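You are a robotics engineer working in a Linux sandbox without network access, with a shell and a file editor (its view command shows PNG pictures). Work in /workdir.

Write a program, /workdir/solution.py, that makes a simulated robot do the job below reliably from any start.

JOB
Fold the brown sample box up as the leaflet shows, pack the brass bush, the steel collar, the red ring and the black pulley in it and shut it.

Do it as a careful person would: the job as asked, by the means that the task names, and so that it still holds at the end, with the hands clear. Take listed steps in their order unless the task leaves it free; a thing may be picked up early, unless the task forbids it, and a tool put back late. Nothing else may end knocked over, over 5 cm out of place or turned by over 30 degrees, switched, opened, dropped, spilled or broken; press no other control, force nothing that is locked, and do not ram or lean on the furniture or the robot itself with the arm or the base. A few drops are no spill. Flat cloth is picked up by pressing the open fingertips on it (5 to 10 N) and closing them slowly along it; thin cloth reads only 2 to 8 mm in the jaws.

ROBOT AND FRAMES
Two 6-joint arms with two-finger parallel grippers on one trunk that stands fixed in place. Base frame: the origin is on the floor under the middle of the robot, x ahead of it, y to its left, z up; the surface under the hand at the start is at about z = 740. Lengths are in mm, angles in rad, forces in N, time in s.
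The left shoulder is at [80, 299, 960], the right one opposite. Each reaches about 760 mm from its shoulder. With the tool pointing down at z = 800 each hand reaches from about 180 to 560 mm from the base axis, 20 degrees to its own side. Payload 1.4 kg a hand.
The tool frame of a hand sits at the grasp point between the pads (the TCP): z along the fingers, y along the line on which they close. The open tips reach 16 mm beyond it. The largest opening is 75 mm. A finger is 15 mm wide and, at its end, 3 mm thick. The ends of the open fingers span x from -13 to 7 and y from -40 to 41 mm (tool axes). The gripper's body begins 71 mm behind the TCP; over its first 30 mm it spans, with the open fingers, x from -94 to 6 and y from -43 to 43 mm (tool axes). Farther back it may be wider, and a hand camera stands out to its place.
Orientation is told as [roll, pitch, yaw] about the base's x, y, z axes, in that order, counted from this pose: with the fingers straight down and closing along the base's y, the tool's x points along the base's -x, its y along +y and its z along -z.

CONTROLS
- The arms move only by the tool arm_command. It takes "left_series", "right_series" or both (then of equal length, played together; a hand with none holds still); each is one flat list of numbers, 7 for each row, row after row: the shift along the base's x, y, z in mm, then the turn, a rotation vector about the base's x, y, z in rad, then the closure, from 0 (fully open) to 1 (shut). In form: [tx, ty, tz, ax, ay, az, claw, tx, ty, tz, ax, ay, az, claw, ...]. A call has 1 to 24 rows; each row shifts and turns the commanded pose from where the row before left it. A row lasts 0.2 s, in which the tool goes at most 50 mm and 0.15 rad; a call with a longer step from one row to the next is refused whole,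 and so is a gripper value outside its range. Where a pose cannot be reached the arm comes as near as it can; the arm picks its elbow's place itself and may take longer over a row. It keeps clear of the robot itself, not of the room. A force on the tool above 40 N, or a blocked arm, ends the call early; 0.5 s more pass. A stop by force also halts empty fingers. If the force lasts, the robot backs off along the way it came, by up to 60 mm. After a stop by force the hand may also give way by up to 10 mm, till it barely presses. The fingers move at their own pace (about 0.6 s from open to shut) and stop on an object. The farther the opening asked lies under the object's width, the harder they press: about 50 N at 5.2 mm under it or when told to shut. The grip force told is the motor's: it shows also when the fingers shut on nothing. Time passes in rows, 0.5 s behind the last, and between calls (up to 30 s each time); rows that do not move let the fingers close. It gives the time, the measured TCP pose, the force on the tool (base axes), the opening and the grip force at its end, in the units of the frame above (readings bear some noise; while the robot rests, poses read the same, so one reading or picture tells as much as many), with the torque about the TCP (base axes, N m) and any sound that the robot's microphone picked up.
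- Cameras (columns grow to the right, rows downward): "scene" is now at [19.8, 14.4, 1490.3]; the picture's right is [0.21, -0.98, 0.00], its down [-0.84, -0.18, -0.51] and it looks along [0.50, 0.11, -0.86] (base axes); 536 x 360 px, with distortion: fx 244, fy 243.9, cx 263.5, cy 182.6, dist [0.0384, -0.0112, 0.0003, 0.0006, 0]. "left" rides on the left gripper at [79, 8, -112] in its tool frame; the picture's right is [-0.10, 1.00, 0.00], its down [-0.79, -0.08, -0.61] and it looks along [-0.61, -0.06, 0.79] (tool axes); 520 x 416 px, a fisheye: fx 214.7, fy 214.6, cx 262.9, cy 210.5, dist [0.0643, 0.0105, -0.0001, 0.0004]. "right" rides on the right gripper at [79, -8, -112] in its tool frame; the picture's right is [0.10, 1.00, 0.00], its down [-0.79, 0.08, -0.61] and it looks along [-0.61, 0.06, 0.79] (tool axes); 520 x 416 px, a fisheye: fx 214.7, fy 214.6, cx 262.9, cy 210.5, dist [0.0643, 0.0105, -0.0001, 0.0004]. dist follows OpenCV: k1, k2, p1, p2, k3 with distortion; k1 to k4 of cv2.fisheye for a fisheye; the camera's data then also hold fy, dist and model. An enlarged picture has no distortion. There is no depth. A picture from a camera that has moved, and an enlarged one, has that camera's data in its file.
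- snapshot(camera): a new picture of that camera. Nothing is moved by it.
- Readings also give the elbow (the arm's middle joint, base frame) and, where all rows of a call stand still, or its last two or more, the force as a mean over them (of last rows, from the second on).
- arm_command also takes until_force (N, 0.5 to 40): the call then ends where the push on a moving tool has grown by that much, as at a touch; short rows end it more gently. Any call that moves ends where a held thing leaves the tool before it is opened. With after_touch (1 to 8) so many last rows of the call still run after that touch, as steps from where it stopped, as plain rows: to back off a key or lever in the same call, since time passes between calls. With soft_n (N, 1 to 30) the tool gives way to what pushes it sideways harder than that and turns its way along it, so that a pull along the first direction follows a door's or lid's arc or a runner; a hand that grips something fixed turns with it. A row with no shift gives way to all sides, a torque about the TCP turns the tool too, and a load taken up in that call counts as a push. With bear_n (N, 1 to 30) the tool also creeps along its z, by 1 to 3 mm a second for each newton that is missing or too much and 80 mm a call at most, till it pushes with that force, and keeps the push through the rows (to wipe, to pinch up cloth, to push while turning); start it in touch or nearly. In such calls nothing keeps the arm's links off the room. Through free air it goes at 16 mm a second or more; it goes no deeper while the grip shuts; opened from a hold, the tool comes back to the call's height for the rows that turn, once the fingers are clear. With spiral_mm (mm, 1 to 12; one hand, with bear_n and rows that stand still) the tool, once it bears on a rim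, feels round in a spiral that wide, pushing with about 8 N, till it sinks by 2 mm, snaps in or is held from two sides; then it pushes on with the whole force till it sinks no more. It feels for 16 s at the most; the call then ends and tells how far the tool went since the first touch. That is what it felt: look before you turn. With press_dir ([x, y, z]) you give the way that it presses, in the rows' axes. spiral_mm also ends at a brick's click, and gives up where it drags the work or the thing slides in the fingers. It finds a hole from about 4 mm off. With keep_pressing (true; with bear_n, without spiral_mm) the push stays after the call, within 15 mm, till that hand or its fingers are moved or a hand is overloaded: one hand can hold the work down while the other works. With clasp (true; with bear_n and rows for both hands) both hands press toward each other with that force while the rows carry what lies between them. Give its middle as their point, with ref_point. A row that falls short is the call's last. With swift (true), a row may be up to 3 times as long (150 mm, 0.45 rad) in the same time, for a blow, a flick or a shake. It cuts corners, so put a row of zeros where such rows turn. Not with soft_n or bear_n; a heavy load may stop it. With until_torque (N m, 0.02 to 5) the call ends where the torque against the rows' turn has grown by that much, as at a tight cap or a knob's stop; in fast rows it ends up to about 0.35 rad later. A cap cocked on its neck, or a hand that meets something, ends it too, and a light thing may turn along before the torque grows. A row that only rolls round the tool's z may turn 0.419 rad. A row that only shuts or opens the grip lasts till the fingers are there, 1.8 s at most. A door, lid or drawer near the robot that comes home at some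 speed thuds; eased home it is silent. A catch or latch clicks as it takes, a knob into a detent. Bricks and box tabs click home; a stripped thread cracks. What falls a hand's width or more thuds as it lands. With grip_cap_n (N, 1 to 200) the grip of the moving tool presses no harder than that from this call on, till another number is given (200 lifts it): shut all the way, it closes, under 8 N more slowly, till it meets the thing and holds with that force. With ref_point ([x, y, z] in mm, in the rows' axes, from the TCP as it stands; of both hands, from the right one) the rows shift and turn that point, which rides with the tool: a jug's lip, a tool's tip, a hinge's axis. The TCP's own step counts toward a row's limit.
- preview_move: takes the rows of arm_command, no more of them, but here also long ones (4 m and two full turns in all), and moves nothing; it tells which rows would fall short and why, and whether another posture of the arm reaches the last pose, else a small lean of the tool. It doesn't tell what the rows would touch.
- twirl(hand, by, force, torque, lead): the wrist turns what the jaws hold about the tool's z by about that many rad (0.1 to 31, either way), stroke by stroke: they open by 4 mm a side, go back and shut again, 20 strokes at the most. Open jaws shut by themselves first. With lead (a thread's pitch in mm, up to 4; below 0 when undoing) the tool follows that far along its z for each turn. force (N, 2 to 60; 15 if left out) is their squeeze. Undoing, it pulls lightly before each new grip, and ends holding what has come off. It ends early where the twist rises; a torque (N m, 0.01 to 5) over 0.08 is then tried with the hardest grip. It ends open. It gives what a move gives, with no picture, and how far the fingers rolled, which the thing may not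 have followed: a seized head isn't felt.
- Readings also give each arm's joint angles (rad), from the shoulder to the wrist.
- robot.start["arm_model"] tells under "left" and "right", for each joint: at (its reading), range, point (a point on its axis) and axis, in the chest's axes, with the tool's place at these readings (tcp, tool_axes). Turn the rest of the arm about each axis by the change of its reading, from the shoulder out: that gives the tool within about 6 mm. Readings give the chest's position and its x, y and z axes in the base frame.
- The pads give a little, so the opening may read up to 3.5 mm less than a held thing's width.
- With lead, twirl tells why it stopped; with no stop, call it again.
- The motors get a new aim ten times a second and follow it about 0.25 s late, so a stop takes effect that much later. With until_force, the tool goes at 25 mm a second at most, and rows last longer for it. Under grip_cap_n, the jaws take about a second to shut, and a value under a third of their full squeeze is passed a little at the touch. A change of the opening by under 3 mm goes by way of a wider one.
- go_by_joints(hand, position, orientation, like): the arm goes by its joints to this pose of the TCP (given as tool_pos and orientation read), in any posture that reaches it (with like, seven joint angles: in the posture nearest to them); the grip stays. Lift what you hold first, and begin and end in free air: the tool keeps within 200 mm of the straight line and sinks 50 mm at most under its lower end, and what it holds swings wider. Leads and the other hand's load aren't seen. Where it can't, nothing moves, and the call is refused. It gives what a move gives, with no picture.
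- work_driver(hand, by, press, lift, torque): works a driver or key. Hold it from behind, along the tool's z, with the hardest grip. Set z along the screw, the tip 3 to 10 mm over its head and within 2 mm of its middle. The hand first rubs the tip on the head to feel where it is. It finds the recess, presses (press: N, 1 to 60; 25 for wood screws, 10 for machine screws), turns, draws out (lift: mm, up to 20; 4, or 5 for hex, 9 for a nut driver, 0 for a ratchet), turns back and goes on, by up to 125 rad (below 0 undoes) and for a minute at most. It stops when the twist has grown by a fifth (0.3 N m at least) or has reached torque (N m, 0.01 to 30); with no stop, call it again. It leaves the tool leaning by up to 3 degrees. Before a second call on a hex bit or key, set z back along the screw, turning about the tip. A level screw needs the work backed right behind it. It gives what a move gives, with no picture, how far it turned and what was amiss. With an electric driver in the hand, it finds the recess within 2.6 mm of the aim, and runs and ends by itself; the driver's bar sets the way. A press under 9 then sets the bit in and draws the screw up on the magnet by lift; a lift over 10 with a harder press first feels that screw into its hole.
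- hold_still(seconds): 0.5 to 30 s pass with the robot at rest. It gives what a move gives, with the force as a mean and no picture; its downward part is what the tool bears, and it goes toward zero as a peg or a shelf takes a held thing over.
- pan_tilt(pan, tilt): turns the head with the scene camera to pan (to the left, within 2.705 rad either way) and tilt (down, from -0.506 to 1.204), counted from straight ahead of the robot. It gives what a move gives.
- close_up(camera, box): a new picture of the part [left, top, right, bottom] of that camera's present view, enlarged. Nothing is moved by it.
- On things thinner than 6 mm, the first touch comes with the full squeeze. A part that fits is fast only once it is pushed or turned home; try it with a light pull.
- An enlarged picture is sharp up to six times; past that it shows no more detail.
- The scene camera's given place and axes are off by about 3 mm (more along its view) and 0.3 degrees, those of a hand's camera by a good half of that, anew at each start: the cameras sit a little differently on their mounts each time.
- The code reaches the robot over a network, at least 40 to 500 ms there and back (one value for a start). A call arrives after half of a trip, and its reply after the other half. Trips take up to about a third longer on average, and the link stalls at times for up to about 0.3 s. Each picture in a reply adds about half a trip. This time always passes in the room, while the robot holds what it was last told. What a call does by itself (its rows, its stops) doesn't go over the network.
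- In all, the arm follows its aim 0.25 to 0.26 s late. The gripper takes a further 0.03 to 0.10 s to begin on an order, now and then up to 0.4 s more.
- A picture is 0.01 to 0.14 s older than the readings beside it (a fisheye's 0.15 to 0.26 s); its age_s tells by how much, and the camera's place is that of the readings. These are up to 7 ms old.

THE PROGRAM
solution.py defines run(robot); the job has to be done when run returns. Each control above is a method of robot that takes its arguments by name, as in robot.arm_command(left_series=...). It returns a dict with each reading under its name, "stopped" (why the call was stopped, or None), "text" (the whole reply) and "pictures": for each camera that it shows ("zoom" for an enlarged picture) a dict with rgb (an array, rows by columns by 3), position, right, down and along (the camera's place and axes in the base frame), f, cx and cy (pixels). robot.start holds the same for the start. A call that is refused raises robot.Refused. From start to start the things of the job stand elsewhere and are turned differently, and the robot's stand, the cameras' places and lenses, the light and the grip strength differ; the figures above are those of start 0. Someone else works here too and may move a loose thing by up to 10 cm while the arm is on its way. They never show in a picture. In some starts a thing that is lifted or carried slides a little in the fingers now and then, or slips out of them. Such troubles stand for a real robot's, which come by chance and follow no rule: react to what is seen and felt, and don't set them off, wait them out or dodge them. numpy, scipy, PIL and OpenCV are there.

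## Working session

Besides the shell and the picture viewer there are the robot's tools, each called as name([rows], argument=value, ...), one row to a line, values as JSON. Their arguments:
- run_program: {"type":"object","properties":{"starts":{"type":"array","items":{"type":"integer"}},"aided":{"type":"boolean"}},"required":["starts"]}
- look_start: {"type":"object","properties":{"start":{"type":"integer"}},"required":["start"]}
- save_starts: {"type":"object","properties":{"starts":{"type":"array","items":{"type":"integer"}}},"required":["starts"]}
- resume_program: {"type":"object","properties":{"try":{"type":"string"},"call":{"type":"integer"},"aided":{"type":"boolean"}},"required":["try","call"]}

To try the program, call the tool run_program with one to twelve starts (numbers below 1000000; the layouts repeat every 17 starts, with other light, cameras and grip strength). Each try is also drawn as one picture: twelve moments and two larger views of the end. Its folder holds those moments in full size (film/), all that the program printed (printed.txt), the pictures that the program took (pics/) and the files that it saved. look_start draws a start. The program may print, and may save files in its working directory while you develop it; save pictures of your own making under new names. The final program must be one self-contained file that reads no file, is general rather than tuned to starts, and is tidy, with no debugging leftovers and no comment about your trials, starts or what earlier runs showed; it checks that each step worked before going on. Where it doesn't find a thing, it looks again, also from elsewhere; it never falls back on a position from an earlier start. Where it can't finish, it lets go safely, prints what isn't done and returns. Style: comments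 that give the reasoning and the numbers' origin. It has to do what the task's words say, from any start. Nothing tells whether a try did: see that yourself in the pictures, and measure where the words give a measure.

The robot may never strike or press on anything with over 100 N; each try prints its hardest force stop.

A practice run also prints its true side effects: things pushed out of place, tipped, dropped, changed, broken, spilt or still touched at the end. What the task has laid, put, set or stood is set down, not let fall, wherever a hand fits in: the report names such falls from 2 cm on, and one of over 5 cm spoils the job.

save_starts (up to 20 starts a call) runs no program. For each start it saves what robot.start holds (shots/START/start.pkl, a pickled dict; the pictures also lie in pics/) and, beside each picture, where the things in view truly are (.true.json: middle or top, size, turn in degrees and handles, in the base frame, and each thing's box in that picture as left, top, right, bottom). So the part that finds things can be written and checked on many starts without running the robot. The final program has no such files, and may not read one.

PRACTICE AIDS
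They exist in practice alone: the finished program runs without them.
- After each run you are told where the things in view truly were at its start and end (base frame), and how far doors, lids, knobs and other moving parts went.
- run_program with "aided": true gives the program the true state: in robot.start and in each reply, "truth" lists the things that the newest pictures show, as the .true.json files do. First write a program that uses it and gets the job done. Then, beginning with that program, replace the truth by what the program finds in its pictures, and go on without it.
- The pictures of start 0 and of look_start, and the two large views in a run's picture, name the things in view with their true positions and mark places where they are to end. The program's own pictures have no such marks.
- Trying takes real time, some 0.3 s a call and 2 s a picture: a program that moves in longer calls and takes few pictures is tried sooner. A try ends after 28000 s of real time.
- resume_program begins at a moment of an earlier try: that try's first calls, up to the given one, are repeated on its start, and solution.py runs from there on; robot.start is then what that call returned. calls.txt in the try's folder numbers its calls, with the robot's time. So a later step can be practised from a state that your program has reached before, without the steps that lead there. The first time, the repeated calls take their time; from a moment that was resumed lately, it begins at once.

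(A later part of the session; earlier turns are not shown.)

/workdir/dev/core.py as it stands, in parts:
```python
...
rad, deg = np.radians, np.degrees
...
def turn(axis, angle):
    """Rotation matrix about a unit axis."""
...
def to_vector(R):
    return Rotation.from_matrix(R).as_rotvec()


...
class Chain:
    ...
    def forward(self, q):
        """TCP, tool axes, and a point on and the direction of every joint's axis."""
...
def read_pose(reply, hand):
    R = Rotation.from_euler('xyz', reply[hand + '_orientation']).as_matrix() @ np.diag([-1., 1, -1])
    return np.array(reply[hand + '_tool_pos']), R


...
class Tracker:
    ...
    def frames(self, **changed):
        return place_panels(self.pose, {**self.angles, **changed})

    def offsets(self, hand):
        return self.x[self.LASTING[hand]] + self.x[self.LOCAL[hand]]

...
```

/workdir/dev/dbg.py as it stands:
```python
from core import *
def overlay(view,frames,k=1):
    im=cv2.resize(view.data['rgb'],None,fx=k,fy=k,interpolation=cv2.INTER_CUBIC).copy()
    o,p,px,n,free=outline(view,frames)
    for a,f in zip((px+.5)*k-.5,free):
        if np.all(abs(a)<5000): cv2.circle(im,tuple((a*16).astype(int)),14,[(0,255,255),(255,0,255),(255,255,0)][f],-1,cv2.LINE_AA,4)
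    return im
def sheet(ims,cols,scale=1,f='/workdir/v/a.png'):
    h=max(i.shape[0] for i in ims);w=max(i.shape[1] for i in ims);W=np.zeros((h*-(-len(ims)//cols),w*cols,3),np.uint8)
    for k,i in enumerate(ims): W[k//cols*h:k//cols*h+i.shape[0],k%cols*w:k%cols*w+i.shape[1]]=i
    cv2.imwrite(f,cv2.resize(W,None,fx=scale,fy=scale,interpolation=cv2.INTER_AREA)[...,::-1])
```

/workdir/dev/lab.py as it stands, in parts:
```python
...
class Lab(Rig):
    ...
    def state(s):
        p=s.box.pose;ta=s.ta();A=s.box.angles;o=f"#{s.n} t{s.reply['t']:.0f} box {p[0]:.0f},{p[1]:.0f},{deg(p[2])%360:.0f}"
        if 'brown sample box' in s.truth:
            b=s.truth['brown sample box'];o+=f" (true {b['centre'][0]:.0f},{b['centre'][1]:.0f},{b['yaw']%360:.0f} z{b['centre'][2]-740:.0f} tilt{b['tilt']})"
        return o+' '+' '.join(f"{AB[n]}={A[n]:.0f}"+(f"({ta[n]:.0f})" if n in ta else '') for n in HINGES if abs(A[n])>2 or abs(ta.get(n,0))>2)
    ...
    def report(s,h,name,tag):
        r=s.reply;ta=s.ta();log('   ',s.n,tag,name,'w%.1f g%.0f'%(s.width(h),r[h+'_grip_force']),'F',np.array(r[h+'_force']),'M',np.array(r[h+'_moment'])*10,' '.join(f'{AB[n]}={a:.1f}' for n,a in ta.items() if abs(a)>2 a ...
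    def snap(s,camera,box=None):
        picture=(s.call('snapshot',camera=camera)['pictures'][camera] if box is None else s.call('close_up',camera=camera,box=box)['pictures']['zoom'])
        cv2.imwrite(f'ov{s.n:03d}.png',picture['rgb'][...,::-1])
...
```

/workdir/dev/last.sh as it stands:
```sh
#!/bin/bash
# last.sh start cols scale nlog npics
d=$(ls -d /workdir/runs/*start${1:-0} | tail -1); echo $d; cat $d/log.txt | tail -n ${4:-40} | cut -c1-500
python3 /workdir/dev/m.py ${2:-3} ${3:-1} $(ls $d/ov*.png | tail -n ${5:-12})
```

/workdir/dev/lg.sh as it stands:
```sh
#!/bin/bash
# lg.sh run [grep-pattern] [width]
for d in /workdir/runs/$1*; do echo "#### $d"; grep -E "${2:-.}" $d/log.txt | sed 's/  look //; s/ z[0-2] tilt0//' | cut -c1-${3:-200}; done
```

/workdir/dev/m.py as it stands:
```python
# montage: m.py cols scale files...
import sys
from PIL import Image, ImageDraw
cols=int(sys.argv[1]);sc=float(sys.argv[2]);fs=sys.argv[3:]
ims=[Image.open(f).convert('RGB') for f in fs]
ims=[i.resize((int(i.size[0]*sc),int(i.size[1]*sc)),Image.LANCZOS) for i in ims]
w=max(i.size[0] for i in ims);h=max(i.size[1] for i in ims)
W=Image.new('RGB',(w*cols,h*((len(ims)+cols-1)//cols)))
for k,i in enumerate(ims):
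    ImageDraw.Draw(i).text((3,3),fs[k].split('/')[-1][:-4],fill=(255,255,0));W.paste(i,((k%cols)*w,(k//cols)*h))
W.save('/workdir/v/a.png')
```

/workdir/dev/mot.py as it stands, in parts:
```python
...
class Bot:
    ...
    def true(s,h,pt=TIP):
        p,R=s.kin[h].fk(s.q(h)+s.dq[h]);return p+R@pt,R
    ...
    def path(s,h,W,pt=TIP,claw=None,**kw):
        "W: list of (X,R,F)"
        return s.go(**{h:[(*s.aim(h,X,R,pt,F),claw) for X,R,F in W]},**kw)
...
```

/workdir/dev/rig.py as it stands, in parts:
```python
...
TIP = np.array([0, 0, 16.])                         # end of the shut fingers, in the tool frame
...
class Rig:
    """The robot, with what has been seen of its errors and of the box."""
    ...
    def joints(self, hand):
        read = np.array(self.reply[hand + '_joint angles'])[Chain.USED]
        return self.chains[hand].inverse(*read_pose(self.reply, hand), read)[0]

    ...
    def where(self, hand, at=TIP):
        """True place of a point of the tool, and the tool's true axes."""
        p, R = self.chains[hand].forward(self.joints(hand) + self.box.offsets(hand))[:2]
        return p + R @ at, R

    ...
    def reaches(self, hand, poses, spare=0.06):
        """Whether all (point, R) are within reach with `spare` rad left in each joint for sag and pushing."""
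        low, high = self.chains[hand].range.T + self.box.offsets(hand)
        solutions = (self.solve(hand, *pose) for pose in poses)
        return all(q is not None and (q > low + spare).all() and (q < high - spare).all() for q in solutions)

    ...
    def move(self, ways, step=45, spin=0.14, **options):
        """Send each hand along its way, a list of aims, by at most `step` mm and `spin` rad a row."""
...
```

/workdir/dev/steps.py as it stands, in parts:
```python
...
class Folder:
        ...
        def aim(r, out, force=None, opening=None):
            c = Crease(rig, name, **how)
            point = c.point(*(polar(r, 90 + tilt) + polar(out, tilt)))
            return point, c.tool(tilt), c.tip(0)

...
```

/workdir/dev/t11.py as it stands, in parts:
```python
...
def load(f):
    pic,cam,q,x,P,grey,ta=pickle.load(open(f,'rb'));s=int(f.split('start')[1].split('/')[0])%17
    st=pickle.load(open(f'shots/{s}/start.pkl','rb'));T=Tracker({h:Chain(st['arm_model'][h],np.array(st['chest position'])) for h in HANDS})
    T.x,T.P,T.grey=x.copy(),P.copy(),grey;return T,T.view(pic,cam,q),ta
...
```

```bash
cd /workdir; chmod +x dev/*.sh; dev/lg.sh 030 . 150
```

```text
#### /workdir/runs/030_start0
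edge 216.0 #0 t0 box 462,148,170 (true 463,143,170) 
left 0.98 229 d0 #2 t7 box 457,147,171 (true 463,143,170) 
right 1.00 203 d0 #3 t7 box 456,146,171 (true 463,143,170) 
left 0.94 170 d0 #7 t14 box 386,112,178 (true 399,113,177) 
left 0.94 165 d0 #9 t17 box 390,114,179 (true 401,113,178) 
scene 0.96 240 d0 #12 t22 box 394,115,179 (true 403,114,178) 
== dragged #12 t22 box 394,115,179 (true 403,114,178) 
left 0.99 164 d0 #14 t26 box 392,117,179 (true 403,114,178) 
    19 shut side- w62.5 g6 F [-0.3 -0.5 10.9] M [0.3 1.7 0.3] 
    20 tilted side- w58.3 g9 F [ 0.8 -0.4 19.7] M [0.7 6.8 0.1] s-=24.0
    21 held side- w55.0 g0 F [ 0.3  0.3 16.8] M [1.8 4.3 0. ] s-=8.1
left 0.99 171 d0 #24 t48 box 391,114,179 (true 403,114,178) s-=7(8)
left 0.98 166 d0 #26 t50 box 391,114,179 (true 403,114,178) s-=6(8)
    30 shut side- w57.2 g9 F [-0.2  0.6 13.8] M [0.6 3.9 0.6] s-=9.7
   > 31 stopped in row 17 (left hand): the arm was blocked (hand on something outside); the commanded pose is now the measured one
left 0.98 147 d0 #34 t69 box 384,114,180 (true 392,114,179) s-=26(24)
left 0.98 140 d0 #36 t71 box 382,114,180 (true 392,114,179) s-=25(24)
    41 shut side- w44.4 g7 F [ 0.8  0.  12.5] M [0.8 3.2 0.4] s-=26.7
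    42 tilted side- w36.3 g8 F [ 3.2  0.6 13.7] M [ 0.4  0.6 -0.7] s-=81.5
    43 held side- w36.3 g8 F [ 2.6  0.7 13.7] M [ 0.1  0.7 -0.5] s-=81.5
left 0.99 179 d0 #46 t94 box 364,113,181 (true 372,112,181) s-=49(48)
left 0.99 161 d0 #48 t96 box 363,112,181 (true 372,112,181) s-=49(48)
    53 shut side- w18.3 g8 F [ 0.1 -1.1 13.8] M [0.6 4.2 0.2] s-=81.9
    54 tilted side- w2.9 g14 F [ 3.4 -1.8 16.9] M [3.4 3.8 0.8] s-=133.7
    55 held side- w2.9 g13 F [ 3.6 -0.8 15.6] M [2.6 3.8 1. ] s-=133.7
left 0.99 165 d0 #58 t119 box 351,112,182 (true 360,113,181) s-=77(77)
== side #58 t119 box 351,112,182 (true 360,113,181) s-=77(77)
left 0.99 137 d0 #60 t122 box 347,111,182 (true 360,113,181) s-=77(77)
    65 shut side+ w64.2 g8 F [-1.9 -0.3 14.9] M [ 0.1 -1.3 -0.2] 
    66 tilted side+ w61.8 g10 F [-1.6  0.4 19.8] M [ 0.2 -6.4  0.5] s+=26.0
    67 held side+ w61.8 g10 F [-2.8 -0.4 19.5] M [ 0.3 -6.  -0.1] s+=26.0
left 0.97 152 d0 #70 t143 box 345,112,182 (true 360,115,181) s+=11(9) s-=77(77)
left 0.98 140 d0 #72 t145 box 345,112,182 (true 360,115,181) s+=11(9) s-=77(77)
    76 shut side+ w62.9 g7 F [-1.7 -1.2 14.5] M [ 0.9 -3.8  0.1] s+=9.5
    77 tilted side+ w42.9 g11 F [-3.2  0.8 13.6] M [ 0.9 -0.4  0. ] s+=52.0
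    78 held side+ w42.9 g10 F [-3.7  0.6 13.6] M [ 0.3 -0.4  0.1] s+=52.0
left 0.96 116 d0 #81 t166 box 357,108,180 (true 383,108,179) s+=40(26) s-=77(77)
left 0.99 138 d0 #83 t168 box 363,107,180 (true 383,108,179) s+=33(26) s-=77(77)
    88 shut side+ w58.5 g8 F [-1.4 -0.2 15.1] M [ 0.4 -3.2 -1. ] s+=26.2
   > 89 stopped in row 18 (left hand): the force on the tool passed its limit at 40 N (the readings are from after the stop); the commanded pose is no
  File "/workdir/dev/steps.py", line 206, in stand_up
    self.roll(hand, name, 16 if rest < 4 else 48, along)
  File "/workdir/dev/steps.py", line 164, in roll
    rig.move({hand: [on_tip(reached, rig.width(hand), 6, CREASE_MOMENT / 2)]}, step=20)
  File "/workdir/dev/steps.py", line 147, in on_tip
    return rig.aim(hand, c.point(-inside, up), c.tool(a), c.tip(-w / 2), -press * Z, moment * c.axis, opening)
  File "/workdir/dev/rig.py", line 78, in aim
    raise Trouble(f'the {hand} hand does not reach {np.round(point)}')
rig.Trouble: the left hand does not reach [290. 132. 743.]
END #89 t184 box 363,107,180 (true 391,107,179) s+=33(81) s-=77(76)
#### /workdir/runs/030_start11
edge 212.0 #0 t0 box 439,-64,21 (true 439,-64,21) 
right 0.99 225 d0 #2 t8 box 438,-63,21 (true 439,-64,21) 
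left 0.99 187 d0 #3 t8 box 437,-64,21 (true 439,-64,21) 
right 0.99 176 d0 #7 t16 box 396,-111,360 (true 398,-109,0) 
right 0.99 183 d0 #9 t20 box 375,-105,1 (true 378,-106,1) 
right 0.99 178 d0 #11 t24 box 396,-111,0 (true 397,-111,1) 
scene 0.96 239 d0 #14 t29 box 395,-111,1 (true 397,-110,1) 
== dragged #14 t29 box 395,-111,1 (true 397,-110,1) 
right 0.99 158 d0 #16 t34 box 395,-111,1 (true 397,-110,1) 
    21 shut side+ w64.1 g7 F [ 0.5  0.9 14.6] M [-0.9  1.1 -0.1] 
    22 tilted side+ w61.7 g11 F [ 1.   0.  23.4] M [-0.4  8.   0. ] s+=25.1
    23 held side+ w61.7 g11 F [ 0.7 -1.2 22.8] M [-0.5  7.9  0.2] s+=25.1
right 0.99 161 d0 #26 t58 box 396,-111,1 (true 398,-109,2) s+=9(9)
right 0.98 154 d0 #28 t61 box 396,-111,1 (true 398,-109,2) s+=9(9)
    32 shut side+ w65.3 g6 F [ 0.3  1.2 13.4] M [-1.3  5.  -0.7] s+=9.0
    33 tilted side+ w43.7 g10 F [ 2.3  0.2 15.4] M [-1.   1.8 -0.3] s+=53.0
    34 held side+ w43.7 g9 F [ 2.   0.4 15.9] M [-0.2  1.5 -0.3] s+=53.0
right 0.99 156 d0 #37 t86 box 386,-110,0 (true 384,-108,0) s+=30(27)
right 0.98 144 d0 #39 t88 box 385,-110,0 (true 384,-108,0) s+=29(27)
    43 shut side+ w54.7 g7 F [ 0.6 -0.5 14.1] M [-0.4  3.6 -0.1] s+=27.9
    44 tilted side+ w35.3 g8 F [ 1.4 -0.5 16.7] M [1.5 0.2 0.6] s+=85.0
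    45 held side+ w34.7 g10 F [ 1.6 -0.5 16.2] M [0.6 0.6 0.2] s+=85.2
right 1.00 172 d0 #48 t113 box 375,-108,359 (true 373,-105,359) s+=50(49)
right 1.00 174 d0 #50 t115 box 373,-107,359 (true 373,-105,359) s+=50(49)
    55 shut side+ w19.3 g9 F [-1.1 -0.8 16.2] M [ 0.1  2.7 -0.2] s+=82.9
    56 tilted side+ w2.7 g14 F [ 1.6 -1.2 17.3] M [0.7 0.  2.5] s+=138.0 fe+=-2.7 be+=-2.8
    57 held side+ w2.7 g14 F [ 2.4 -0.3 15.7] M [-1.1 -1.  -0.2] s+=138.9 fe+=-6.3 be+=-6.5
right 0.99 172 d0 #60 t142 box 369,-106,359 (true 370,-104,359) s+=80(80)
== side #60 t142 box 369,-106,359 (true 370,-104,359) s+=80(80)
right 1.00 138 d0 #62 t145 box 368,-105,359 (true 370,-104,359) s+=80(80)
    67 shut side- w64.4 g7 F [-1.5  0.1 16. ] M [-0.1  0.8  0.3] 
    68 tilted side- w61.9 g12 F [-1.5  0.7 25.3] M [-0.3 -9.1  1.1] s-=25.3
    69 held side- w61.9 g10 F [-2.3  0.2 23.2] M [ 0.1 -7.6  0.8] s-=25.4
right 0.99 151 d0 #72 t169 box 365,-105,358 (true 368,-106,358) s+=80(80) s-=9(9)
right 0.99 142 d0 #74 t171 box 365,-105,358 (true 368,-106,358) s+=80(80) s-=9(9)
    78 shut side- w62.3 g11 F [-0.6  0.5 16.8] M [ 0.  -3.8  0.4] s-=8.9
    79 tilted side- w43.6 g14 F [-4.4 -1.2 18.1] M [ 0.3 -1.5  1.8] s-=60.2
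    80 held side- w43.4 g13 F [-3.2 -0.5 18.1] M [ 0.8 -1.6  1.3] s-=60.3
right 0.98 136 d0 #83 t195 box 373,-104,358 (true 377,-104,358) s+=80(80) s-=34(32)
right 0.97 135 d0 #85 t197 box 374,-104,358 (true 377,-104,358) s+=80(80) s-=33(32)
    89 shut side- w55.6 g9 F [-1.5 -0.7 18.5] M [-0.3 -4.1  0.4] s-=32.4
   > 90 the right forearm leant on something, up to 9 N
    90 tilted side- w12.4 g0 F [-8.6 -2.3 12.8] M [ 1.1 -0.2 -0.1] s-=132.1
    91 held side- w2.5 g14 F [-4.6 -0.9 15.1] M [1.  1.6 0.2] s-=140.0 fe-=-7.9 be-=-8.2
   > 92 the right forearm leant on something, up to 7 N
right 1.00 134 d0 #94 t222 box 378,-101,358 (true 383,-102,358) s+=80(76) s-=82(80)
== side #94 t222 box 378,-101,358 (true 383,-102,358) s+=80(76) s-=82(80)
left 0.99 202 d0 #96 t226 box 379,-100,358 (true 383,-102,358) s+=80(76) s-=81(80)
right 0.93 105 d0 #101 t234 box 379,-101,358 (true 383,-102,358) s+=80(76) s-=81(80)
    103 pushed front ear+ w0.0 g43 F [-0.5 -1.5 -0.1] M [0. 0. 0.] s+=95.5 fe+=4.1
    104 held front ear+ w0.0 g43 F [ 0.7 -0.4  0.5] M [-0.3 -0.4  0.1] s+=95.4 fe+=4.1
right 0.88 141 d133 #106 t248 box 378,-102,357 (true 382,-102,358) s+=81(80) fe+=78(4) s-=81(80)
== ear #106 t248 box 378,-102,357 (true 382,-102,358) s+=81(80) fe+=78(4) s-=81(80)
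right 0.82 143 d133 #108 t252 box 380,-101,357 (true 382,-102,358) s+=81(80) fe+=79(4) s-=81(80)
    110 pushed front ear- w0.0 g42 F [-0.1 -1.2  0.4] M [ 0.  -0.3 -0.2] s-=104.4
    111 held front ear- w0.0 g42 F [-0.2 -0.6  0.3] M [-0.3 -0.1  0.3] s-=104.4
right 0.70 47 d133 #113 t267 box 380,-101,357 (true 384,-103,359) s+=81(80) fe+=79(4) s-=81(80) fe-=77(1)
scene 0.94 155 d0 #114 t267 box 381,-103,358 (true 384,-103,359) s+=81(80) fe+=79(4) s-=80(80) fe-=74(1)
right 0.71 39 d133 #115 t267 box 381,-103,358 (true 384,-103,359) s+=81(80) fe+=79(4) s-=80(80) fe-=74(1)
Traceback (most recent call last):
  File "/workdir/dev/lab.py", line 68, in run
    try: f(g,job)
  File "solution.py", line 10, in run
    for k in (j.far,j.near): j.push_ear(j.lead,'front ear'+k);log('== ear',g.state())
  File "/workdir/dev/steps.py", line 259, in push_ear
    rig.look(hand)
  File "/workdir/dev/rig.py", line 57, in look
    raise Trouble('the box is not recognised')
rig.Trouble: the box is not recognised
END #115 t267 box 381,-103,358 (true 384,-103,359) s+=81(80) fe+=79(4) s-=80(80) fe-=74(1)
#### /workdir/runs/030_start9
edge 252.0 #0 t0 box 444,134,178 (true 445,135,178) 
left 0.99 206 d0 #2 t8 box 449,134,178 (true 445,135,178) 
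right 1.00 207 d0 #3 t8 box 449,134,178 (true 445,135,178) 
left 0.99 184 d0 #7 t14 box 380,113,180 (true 380,114,181) 
scene 0.95 214 d0 #10 t19 box 381,114,180 (true 379,114,181) 
== dragged #10 t19 box 381,114,180 (true 379,114,181) 
left 0.98 118 d0 #12 t23 box 384,111,180 (true 379,114,181) 
    17 shut side- w61.2 g9 F [ 1.8 -0.7 11.5] M [0.6 2.8 0.2] 
    18 tilted side- w59.8 g9 F [ 0.5 -1.6 20. ] M [-0.4  7.2  0.3] s-=23.5
    19 held side- w59.8 g10 F [ 1.2  0.4 19.8] M [-0.7  6.5  0. ] s-=23.5
left 0.99 158 d0 #22 t44 box 384,112,180 (true 376,113,181) s-=7(8)
left 0.98 130 d0 #24 t46 box 383,112,180 (true 376,113,181) s-=7(8)
    29 shut side- w64.9 g7 F [ 0.6 -0.1 12. ] M [0.  4.1 0.5] s-=8.0
    30 tilted side- w43.2 g13 F [ 1.9  0.2 15.3] M [-0.7  1.9  0.4] s-=51.1
    31 held side- w42.8 g13 F [ 2.7  0.1 16. ] M [0.4 1.6 0. ] s-=51.1
left 0.99 156 d0 #34 t70 box 372,110,181 (true 362,109,181) s-=27(25)
left 0.98 133 d0 #36 t71 box 371,109,181 (true 362,109,181) s-=26(25)
    40 shut side- w60.2 g6 F [-0.8  0.4 12.3] M [-0.8  1.7  0.2] s-=24.9
    41 tilted side- w37.4 g9 F [ 4.2  0.7 14.9] M [ 0.   0.1 -0.3] s-=79.2
    42 held side- w37.4 g8 F [ 4.4  0.3 16.1] M [-0.3  0.3  0.3] s-=79.2
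left 0.99 147 d0 #45 t93 box 358,107,182 (true 349,106,183) s-=45(44)
left 0.99 142 d0 #47 t94 box 357,107,182 (true 349,106,183) s-=45(44)
    52 shut side- w15.3 g9 F [ 1.  -0.4 14.7] M [0.9 2.8 0.2] s-=81.5
    53 tilted side- w4.4 g6 F [ 4.3 -0.9 14.5] M [ 0.9 -0.8  0.6] be-=-4.0 fe-=-4.0 s-=137.9
    54 held side- w3.1 g8 F [ 2.3 -0.8 15.1] M [ 0.5 -1.3  0.3] be-=-6.2 fe-=-6.0 s-=138.7
left 1.00 141 d0 #57 t117 box 352,105,182 (true 345,105,183) s-=79(79)
== side #57 t117 box 352,105,182 (true 345,105,183) s-=79(79)
left 0.98 126 d0 #59 t120 box 351,105,182 (true 345,105,183) s-=79(79)
    64 shut side+ w60.5 g7 F [-1.1 -0.7  9.8] M [-0.3 -3.  -0.7] 
   > 65 left hand out of reach, approached as far as the arm can: row 2 (row 2: the arm would meet the robot's body; short by 5.0 mm and 0.017 rad)
   > 66 left hand out of reach, approached as far as the arm can: row 1 (row 1: the arm would meet the robot's body; short by 4.0 mm and 0.087 rad)
  File "solution.py", line 8, in run
    for k in (j.far,j.near): j.stand_up(j.lead,'side'+k,25);log('== side',g.state())
  File "/workdir/dev/steps.py", line 206, in stand_up
    self.roll(hand, name, 16 if rest < 4 else 48, along)
  File "/workdir/dev/steps.py", line 164, in roll
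    rig.move({hand: [on_tip(reached, rig.width(hand), 6, CREASE_MOMENT / 2)]}, step=20)
  File "/workdir/dev/rig.py", line 114, in move
    raise Trouble(reply['stopped'] or 'a pose was out of reach')
rig.Trouble: a pose was out of reach
END #66 t132 box 351,105,182 (true 344,105,183) s-=79(79)
```

```bash
cd /workdir; ls runs/030_start0/film; python3 dev/m.py 4 0.7 runs/030_start11/ov{096,101,106,108,113,114}.png runs/030_start0/ov{081,083}.png; cp v/a.png v/b.png;  tail -3 runs/030_start0/calls.txt | cut -c1-300; sed -n '89,91p' runs/030_start11/calls.txt | cut -c1-200
```

```text
00_0s.png
01_14s.png
02_27s.png
03_45s.png
04_55s.png
05_72s.png
06_90s.png
07_108s.png
08_122s.png
09_141s.png
10_168s.png
11_184s.png
87 173.4 s arm_command
88 179.1 s arm_command
89 183.5 s arm_command
89 209.0 s arm_command
90 214.0 s arm_command
91 217.6 s hold_still
```

View /workdir/v/b.png

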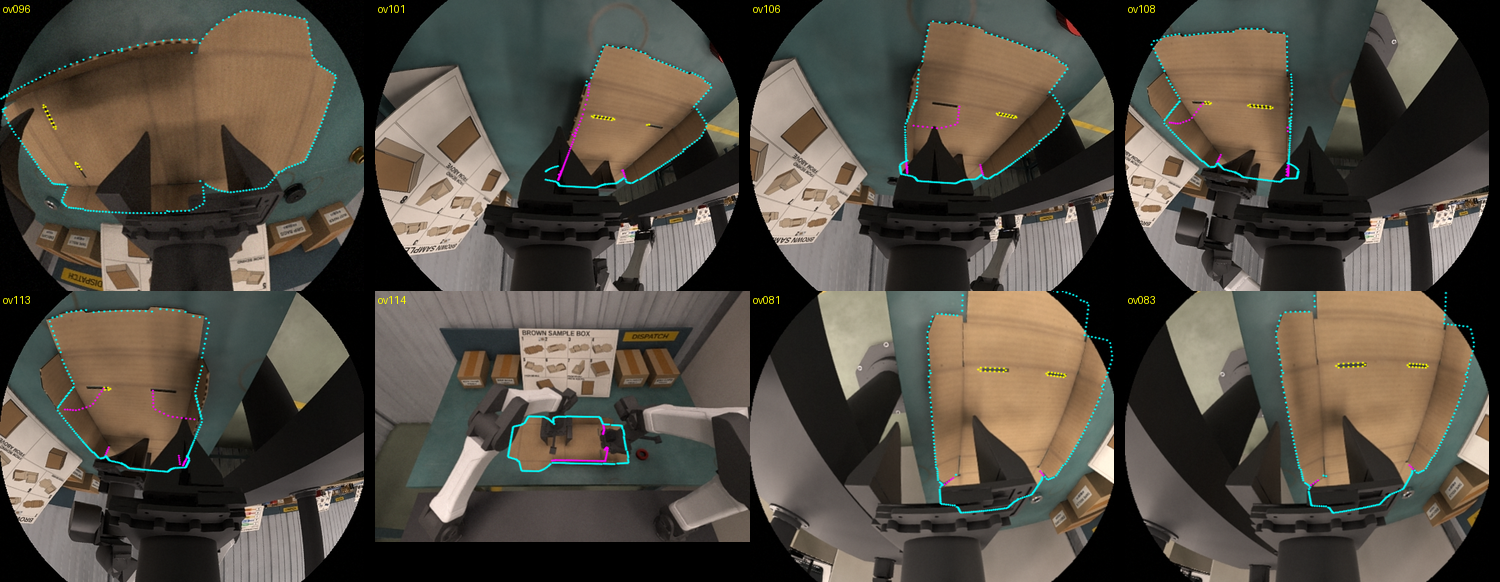

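View /workdir/runs/030_start0/film.png

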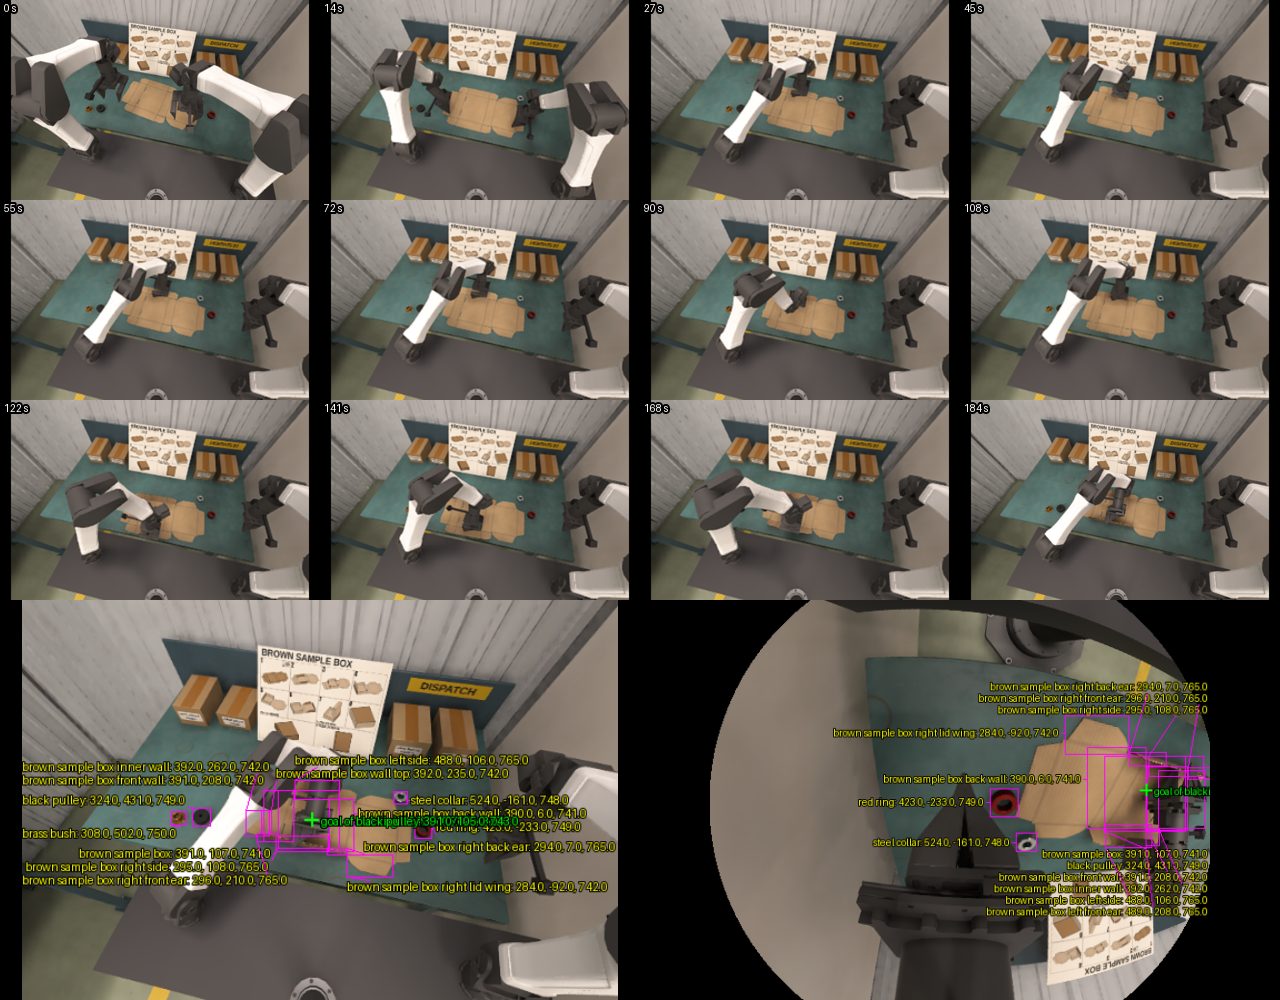

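```bash
cd /workdir; cat > dev/t13.py <<'E'
import sys,pickle;sys.path.insert(0,'/workdir/dev')
from rig import *
np.set_printoptions(precision=2,suppress=True,linewidth=200)
def states(run):
    fh=open(f'/workdir/runs/{run}/state.pkl','rb');out={}
    while True:
        try: key,blob=pickle.load(fh)
        except Exception: break
        d=pickle.loads(blob);g=Rig.__new__(Rig);g.__dict__.update(d);out[d['n']]=g
    return out
if __name__=='__main__':
    S=states(sys.argv[1]);h=sys.argv[2]
    for n in map(int,sys.argv[3:]):
        g=S[n];q=g.joints(h);p,R,pts,ax=g.chains[h].forward(q+g.box.offsets(h));Rb,t=g.box.frames()['floor']
        print(n,'q',q,'tip(box)',((p+R@TIP-t)@Rb).round(),'z',R[:,2]@Rb,'x',R[:,0]@Rb,'cmd-meas',(g.sent[h][0]-read_pose(g.reply,h)[0]).round(),deg(to_vector(g.sent[h][1]@read_pose(g.reply,h)[1].T)).round())
        print('   pts',((pts[2:]-t)@Rb).round().tolist())
    print(g.chains[h].range.T)
E
python3 dev/t13.py 030_start0 left 77 88 89; python3 dev/t13.py 030_start11 right 90 91 101 102 103 108 109 110
```

```text
77 q [ 0.58  1.01  1.49  1.31  1.17 -1.15] tip(box) [ 93. -27.  15.] z [ 0.75 -0.03 -0.66] x [-0.03 -1.    0.01] cmd-meas [ 51. -18. -41.] [ -8. -15.  -3.]
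   pts [[75.0, -57.0, 352.0], [-84.0, 51.0, 189.0], [-66.0, 38.0, 108.0], [-16.0, 21.0, 112.0]]
88 q [ 0.83  0.42  2.32  0.28  1.59 -0.73] tip(box) [107. -24.  -1.] z [-0.02  0.02 -1.  ] x [ 0.   -1.   -0.02] cmd-meas [-12.   8.  -6.] [1. 2. 0.]
   pts [[214.0, -97.0, 458.0], [112.0, 15.0, 256.0], [84.0, 46.0, 183.0], [110.0, 17.0, 147.0]]
89 q [ 0.55  1.1   1.33  1.42  1.17 -1.16] tip(box) [ 96. -25.  22.] z [ 0.77  0.   -0.63] x [ 0.02 -1.    0.02] cmd-meas [0. 0. 0.] [0. 0. 0.]
   pts [[83.0, -60.0, 334.0], [-92.0, 47.0, 188.0], [-70.0, 33.0, 108.0], [-19.0, 19.0, 114.0]]
[[-2.58 -1.54  0.03 -1.54  0.03 -2.06]
 [ 3.02  2.06  3.05  1.54  3.11  2.06]]
90 q [ 0.47  1.13  1.3   1.43  1.04 -1.22] tip(box) [-85. -22.  10.] z [-0.75  0.17 -0.64] x [-0.13 -0.99 -0.11] cmd-meas [ 48.  10. -74.] [  6. -16.   4.]
   pts [[-79.0, -83.0, 331.0], [102.0, 15.0, 185.0], [84.0, 5.0, 104.0], [31.0, -3.0, 108.0]]
91 q [ 0.47  1.14  1.29  1.43  1.04 -1.23] tip(box) [-83. -21.   8.] z [-0.75  0.17 -0.64] x [-0.12 -0.99 -0.12] cmd-meas [ 46.  10. -72.] [  6. -16.   4.]
   pts [[-79.0, -83.0, 329.0], [103.0, 15.0, 185.0], [85.0, 5.0, 103.0], [33.0, -3.0, 107.0]]
101 q [ 0.14  0.75  1.41  0.91  1.2  -1.44] tip(box) [ 122. -111.   68.] z [-0.02  0.37 -0.93] x [ 0.03 -0.93 -0.37] cmd-meas [-1.  0. -2.] [ 0. -0.  0.]
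   pts [[-115.0, -177.0, 412.0], [120.0, -138.0, 327.0], [162.0, -130.0, 255.0], [123.0, -124.0, 221.0]]
102 q [ 0.14  0.81  1.47  0.78  1.19 -1.45] tip(box) [ 122. -110.   28.] z [-0.01  0.38 -0.93] x [ 0.03 -0.93 -0.38] cmd-meas [-2. -0. -2.] [0. 0. 0.]
   pts [[-104.0, -176.0, 401.0], [118.0, -139.0, 287.0], [161.0, -132.0, 216.0], [122.0, -125.0, 181.0]]
103 q [ 0.3   0.67  1.71  0.53  1.21 -1.29] tip(box) [ 94. -45.  35.] z [ 0.07  0.4  -0.91] x [ 0.08 -0.91 -0.4 ] cmd-meas [-6.  3. -2.] [1. 1. 0.]
   pts [[-138.0, -152.0, 426.0], [63.0, -83.0, 291.0], [115.0, -66.0, 227.0], [81.0, -64.0, 187.0]]
108 q [ 0.33 -0.1   2.58  0.51  1.2  -1.24] tip(box) [-121. -112.   68.] z [-0.01  0.38 -0.92] x [ 0.05 -0.92 -0.38] cmd-meas [-1. -1. -1.] [-0.  0. -0.]
   pts [[-316.0, -218.0, 481.0], [-131.0, -145.0, 326.0], [-85.0, -127.0, 258.0], [-122.0, -127.0, 220.0]]
109 q [ 0.34  0.06  2.65  0.29  1.21 -1.23] tip(box) [-121. -111.   28.] z [-0.02  0.38 -0.93] x [ 0.05 -0.93 -0.38] cmd-meas [-1. -1. -1.] [-0.  0.  0.]
   pts [[-277.0, -202.0, 482.0], [-129.0, -143.0, 287.0], [-84.0, -125.0, 219.0], [-121.0, -126.0, 181.0]]
110 q [ 0.48  0.29  2.37  0.36  1.2  -1.09] tip(box) [-92. -57.  24.] z [-0.1   0.36 -0.93] x [ 0.01 -0.93 -0.37] cmd-meas [7. 6. 2.] [ 1. -2.  0.]
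   pts [[-226.0, -168.0, 471.0], [-81.0, -85.0, 283.0], [-41.0, -62.0, 213.0], [-78.0, -69.0, 176.0]]
[[-2.58 -1.54  0.03 -1.54  0.03 -2.06]
 [ 3.02  2.06  3.05  1.54  3.11  2.06]]
```

```bash
cd /workdir
cat > solution.py <<'E'
import sys
sys.path.insert(0,'/workdir/dev')
from lab import *
from steps import *
@guarded
def run(g,j):
    h='right';p,R=g.where(h);Rb,t=g.box.frames()['floor']
    for k in range(1,9):
        g.move({h:[g.aim(h,p-Rb[:,0]*12*k,R)]},step=8)
        g.report(h,'front ear+',str(((g.where(h)[0]-t)@Rb).round()))
        if k in(3,5,8): g.snap(h)
E
sed -n '101,103p' runs/030_start11/calls.txt
```

```text
101 235.0 s snapshot
102 237.2 s arm_command
103 241.5 s arm_command
```

resume_program(try="030_start11", call=102, aided=true)

```text
start 11: the program ran to its end; ended at 251 s after 11 calls; force stops 0; side effects: sample box is still touched; sample box lid is still touched; sample box right front ear is still touched; picture: runs/031_start11/film.png
truly, at the start (base frame, mm): brown sample box middle [439.0, -64.0, 741.0], turned 21.0 degrees; brass bush middle [475.0, 361.0, 750.0], turned -2.0 degrees; brown sample box inside top [438.0, -62.0, 743.0], turned 21.0 degrees; steel collar middle [533.0, -351.0, 748.0], turned -146.0 degrees; red ring middle [325.0, -337.0, 749.0], turned 52.0 degrees; black pulley middle [552.0, 215.0, 749.0], turned -129.0 degrees; brown sample box left side middle [331.0, -105.0, 741.0], turned to 0.0 degrees (shut 90.0, open 0.0); brown sample box left front ear middle [367.0, -201.0, 741.0], turned to -0.0 degrees (shut 90.0, open 0.0); brown sample box left back ear middle [296.0, -11.0, 741.0], turned to 0.0 degrees (shut 90.0, open 0.0); brown sample box front wall middle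 [474.0, -158.0, 741.0], turned to -0.0 degrees (shut 90.0, open 0.0); brown sample box wall top middle [484.0, -184.0, 741.0], turned to -0.0 degrees (shut 90.0, open 0.0); brown sample box inner wall middle [493.0, -209.0, 741.0], turned to 0.0 degrees (shut 90.0, open 0.0); brown sample box back wall middle [404.0, 30.0, 741.0], turned to -0.0 degrees (shut 90.0, open 0.0); brown sample box left lid wing middle [270.0, 86.0, 741.0], turned to 0.0 degrees (shut 90.0, open 0.0); brown sample box lid flap middle [338.0, 205.0, 741.0], turned to 0.0 degrees (shut 90.0, open 0.0); brown sample box right side middle [547.0, -23.0, 741.0], turned to 0.0 degrees (shut 90.0, open 0.0)
truly, at the end (base frame, mm): brown sample box middle [377.0, -102.0, 744.0], turned -4.0 degrees; brass bush middle [475.0, 361.0, 750.0], turned -2.0 degrees; brown sample box inside top [378.0, -100.0, 745.0], turned -4.0 degrees; steel collar middle [533.0, -351.0, 748.0], turned -146.0 degrees; red ring middle [325.0, -337.0, 749.0], turned 52.0 degrees; black pulley middle [552.0, 215.0, 749.0], turned -129.0 degrees; brown sample box back wall middle [384.0, -1.0, 741.0], turned to 1.8 degrees (shut 90.0, open 0.0); brown sample box right front ear middle [445.0, -207.0, 766.0], turned to 17.8 degrees (shut 90.0, open 0.0); brown sample box left back ear middle [288.0, 5.0, 764.0], turned to -0.4 degrees (shut 90.0, open 0.0); brown sample box front wall middle [371.0, -202.0, 745.0], turned to -5.8 degrees (shut 90.0, open 0.0); brown sample box wall top middle [369.0, -230.0, 743.0], turned to 0.8 degrees (shut 90.0, open 0.0); brown sample box lid middle [390.0, 94.0, 741.0], turned to 0.0 degrees (shut 90.0, open 0.0); brown sample box inner wall middle [367.0, -257.0, 742.0], turned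 to 1.8 degrees (shut 90.0, open 0.0); brown sample box right back ear middle [467.0, -7.0, 763.0], turned to -0.8 degrees (shut 90.0, open 0.0); brown sample box right side middle [460.0, -107.0, 766.0], turned to 111.3 degrees (shut 90.0, open 0.0); brown sample box left lid wing middle [285.0, 104.0, 742.0], turned to 0.4 degrees (shut 90.0, open 0.0)
truly, parts that move: brown sample box left side turns from 90 (shut) to 0 (open) degrees: 0 at the start, 0 to 140 on the way, 80.4 at the end; brown sample box left front ear turns from 90 (shut) to 0 (open) degrees: -0 at the start, -7.9 to 0.3 on the way, -0.5 at the end; brown sample box left back ear turns from 90 (shut) to 0 (open) degrees: 0 at the start, -8.2 to 0.4 on the way, -0.4 at the end; brown sample box front wall turns from 90 (shut) to 0 (open) degrees: -0 at the start, -5.8 to 0.6 on the way, -5.8 at the end; brown sample box wall top turns from 90 (shut) to 0 (open) degrees: -0 at the start, -0.2 to 0.8 on the way, 0.8 at the end; brown sample box inner wall turns from 90 (shut) to 0 (open) degrees: 0 at the start, 0 to 1.8 on the way, 1.8 at the end; brown sample box back wall turns from 90 (shut) to 0 (open) degrees: -0 at the start, -0 to 1.8 on the way, 1.8 at the end; brown sample box left lid wing turns from 90 (shut) to 0 (open) degrees: 0 at the start, 0 to 0.4 on the way, 0.4 at the end
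```

```bash
cd /workdir; dev/last.sh 11 3 0.8 20 3
```

```text
/workdir/runs/031_start11
resumed 0.54 /workdir/runs/030_start11/state.pkl call 102
    103 [ 109. -111.   24.] front ear+ w0.0 g43 F [ 3.4 -0.6 -0.9] M [-0.4  0.2  0.1] s+=75.9
    104 [ 103. -111.   25.] front ear+ w0.0 g42 F [ 1.8  0.1 -0.1] M [ 0.1  0.2 -0.2] s+=82.3 fe+=4.6
    105 [  92. -111.   25.] front ear+ w0.0 g42 F [2.8 0.  0.4] M [-0.5  0.4  0.1] s+=93.5 fe+=8.8
    107 [  84. -111.   26.] front ear+ w0.0 g42 F [ 3.   0.1 -0.8] M [-0.1  0.2 -0.3] s+=101.6 fe+=11.7
    108 [  78. -110.   28.] front ear+ w0.0 g43 F [ 3.9 -0.3 -1. ] M [ 0.1 -0.1 -0.3] s+=105.1 fe+=14.4
    110 [  74. -110.   31.] front ear+ w0.0 g42 F [ 4.  -0.9 -0.7] M [ 0.  -0.5  0.1] s+=107.2 fe+=16.9
    111 [  69. -112.   32.] front ear+ w0.0 g42 F [ 3.5 -0.3 -1.6] M [ 0.  -0.8 -0.3] s+=108.9 fe+=17.5
    112 [  62. -112.   33.] front ear+ w0.0 g43 F [ 4.2 -1.1 -0.8] M [-0.1 -0.4 -0.4] s+=111.3 fe+=17.7
END #113 t250 box 379,-101,358 (true 377,-102,356 z4 tilt2) fr=0(-6) s+=80(111) fe+=0(18) s-=81(80)
```

```bash
cd /workdir
cat > dev/t14.py <<'E'
import sys;sys.path.insert(0,'/workdir/dev')
from t13 import *
S=states('030_start0');g=S[58];h='left';g.box.x[23:]=0
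def pose(name,a,side,r=30,pitch=0):
    ear=PANELS[name];R,t=g.box.frames(**{name:a,ear.parent:side})[name]
    p=R@np.array([np.sign(ear.at[0])*120,ear.at[1]+r*ear.out[1],0])+t
    z=-np.sign(ear.at[0])*R[:,0];far=(p[0]>g.box.pose[0]);x=R@ear.out*(1 if far else -1)
    T=np.c_[x,np.cross(z,x),z]@turn(Y,rad(pitch));return p,T
for name in ('back ear-','back ear+','front ear-','front ear+'):
  for xc in (385,400):
    for s0,pitch in ((90,0),(100,0),(100,8),(100,-8)):
        o=''
        for yc in range(110,241,10):
            g.box.x[:3]=xc,yc,np.pi
            o+='.' if g.reaches(h,[pose(name,a,s,30,pitch) for a,s in ((12,s0),(45,92),(90,90),(135,90))]) else 'x'
        print(name,xc,s0,pitch,o)
    if name!='back ear-': break
E
python3 dev/t14.py; python3 - <<'E'
import json,glob
for s in range(17):
    f=glob.glob(f'/workdir/shots/{s}/pics/*scene*.true.json')[0];T=json.load(open(f));T=T if isinstance(T,list) else T.get('things',T)
    d={t['name']:t for t in T}
    b=d.get('brown sample box');print(s,[round(x) for x in b['centre'][:2]],round(b['yaw']),{n.split()[1]:[round(x) for x in d[n]['centre'][:2]] for n in ('brass bush','black pulley','steel collar','red ring') if n in d})
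E
```

```text
back ear- 385 90 0 ..............
back ear- 385 100 0 ..............
back ear- 385 100 8 xxx...........
back ear- 385 100 -8 ..............
back ear- 400 90 0 ..............
back ear- 400 100 0 ..............
back ear- 400 100 8 xxxxx.........
back ear- 400 100 -8 ..............
back ear+ 385 90 0 ..............
back ear+ 385 100 0 ..............
back ear+ 385 100 8 ..............
back ear+ 385 100 -8 ..............
front ear- 385 90 0 ..............
front ear- 385 100 0 ..............
front ear- 385 100 8 ..............
front ear- 385 100 -8 ..............
front ear+ 385 90 0 ..............
front ear+ 385 100 0 ..............
front ear+ 385 100 8 ..............
front ear+ 385 100 -8 ..............
0 [463, 143] 170 {'bush': [308, 502], 'pulley': [324, 431], 'collar': [524, -161], 'ring': [423, -233]}
1 [422, 85] 154 {'bush': [466, 335], 'pulley': [615, 423], 'collar': [650, -270], 'ring': [504, -323]}
2 [332, 170] 169 {'bush': [294, 462], 'pulley': [521, 478], 'collar': [545, -202], 'ring': [296, -292]}
3 [319, 78] 155 {'bush': [469, 348], 'pulley': [241, 292], 'collar': [480, -337], 'ring': [454, -105]}
4 [420, 141] 160 {'bush': [537, 473], 'pulley': [430, 438], 'collar': [467, -186], 'ring': [365, -230]}
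5 [451, -155] -14 {'bush': [575, 259], 'pulley': [490, 239], 'collar': [345, -394], 'ring': [648, -283]}
6 [472, -99] 176 {'bush': [430, 256], 'pulley': [582, 360], 'collar': [669, -344], 'ring': [498, -455]}
7 [399, -6] 162 {'bush': [635, 208], 'pulley': [450, 275], 'collar': [315, -366], 'ring': [278, -453]}
8 [317, 218] 179 {'bush': [292, 491], 'pulley': [549, 380], 'collar': [443, -172], 'ring': [325, -188]}
9 [445, 135] 178 {'bush': [498, 405], 'pulley': [575, 349], 'collar': [605, -277], 'ring': [363, -305]}
10 [325, 171] 160 {'bush': [602, 380], 'pulley': [412, 460], 'collar': [348, -210], 'ring': [425, -268]}
11 [439, -64] 21 {'bush': [475, 361], 'pulley': [552, 215], 'collar': [533, -351], 'ring': [325, -337]}
12 [492, 115] 167 {'pulley': [354, 354], 'collar': [492, -300], 'ring': [340, -250]}
13 [436, 118] 173 {'bush': [571, 396], 'pulley': [316, 464], 'collar': [401, -210], 'ring': [431, -289]}
14 [423, 72] -178 {'bush': [537, 364], 'pulley': [382, 372], 'collar': [529, -229], 'ring': [476, -354]}
15 [485, 173] -175 {'bush': [681, 447], 'pulley': [592, 480], 'collar': [643, -302], 'ring': [458, -229]}
16 [337, 34] 156 {'bush': [426, 267], 'pulley': [232, 271], 'collar': [414, -435], 'ring': [373, -348]}
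```

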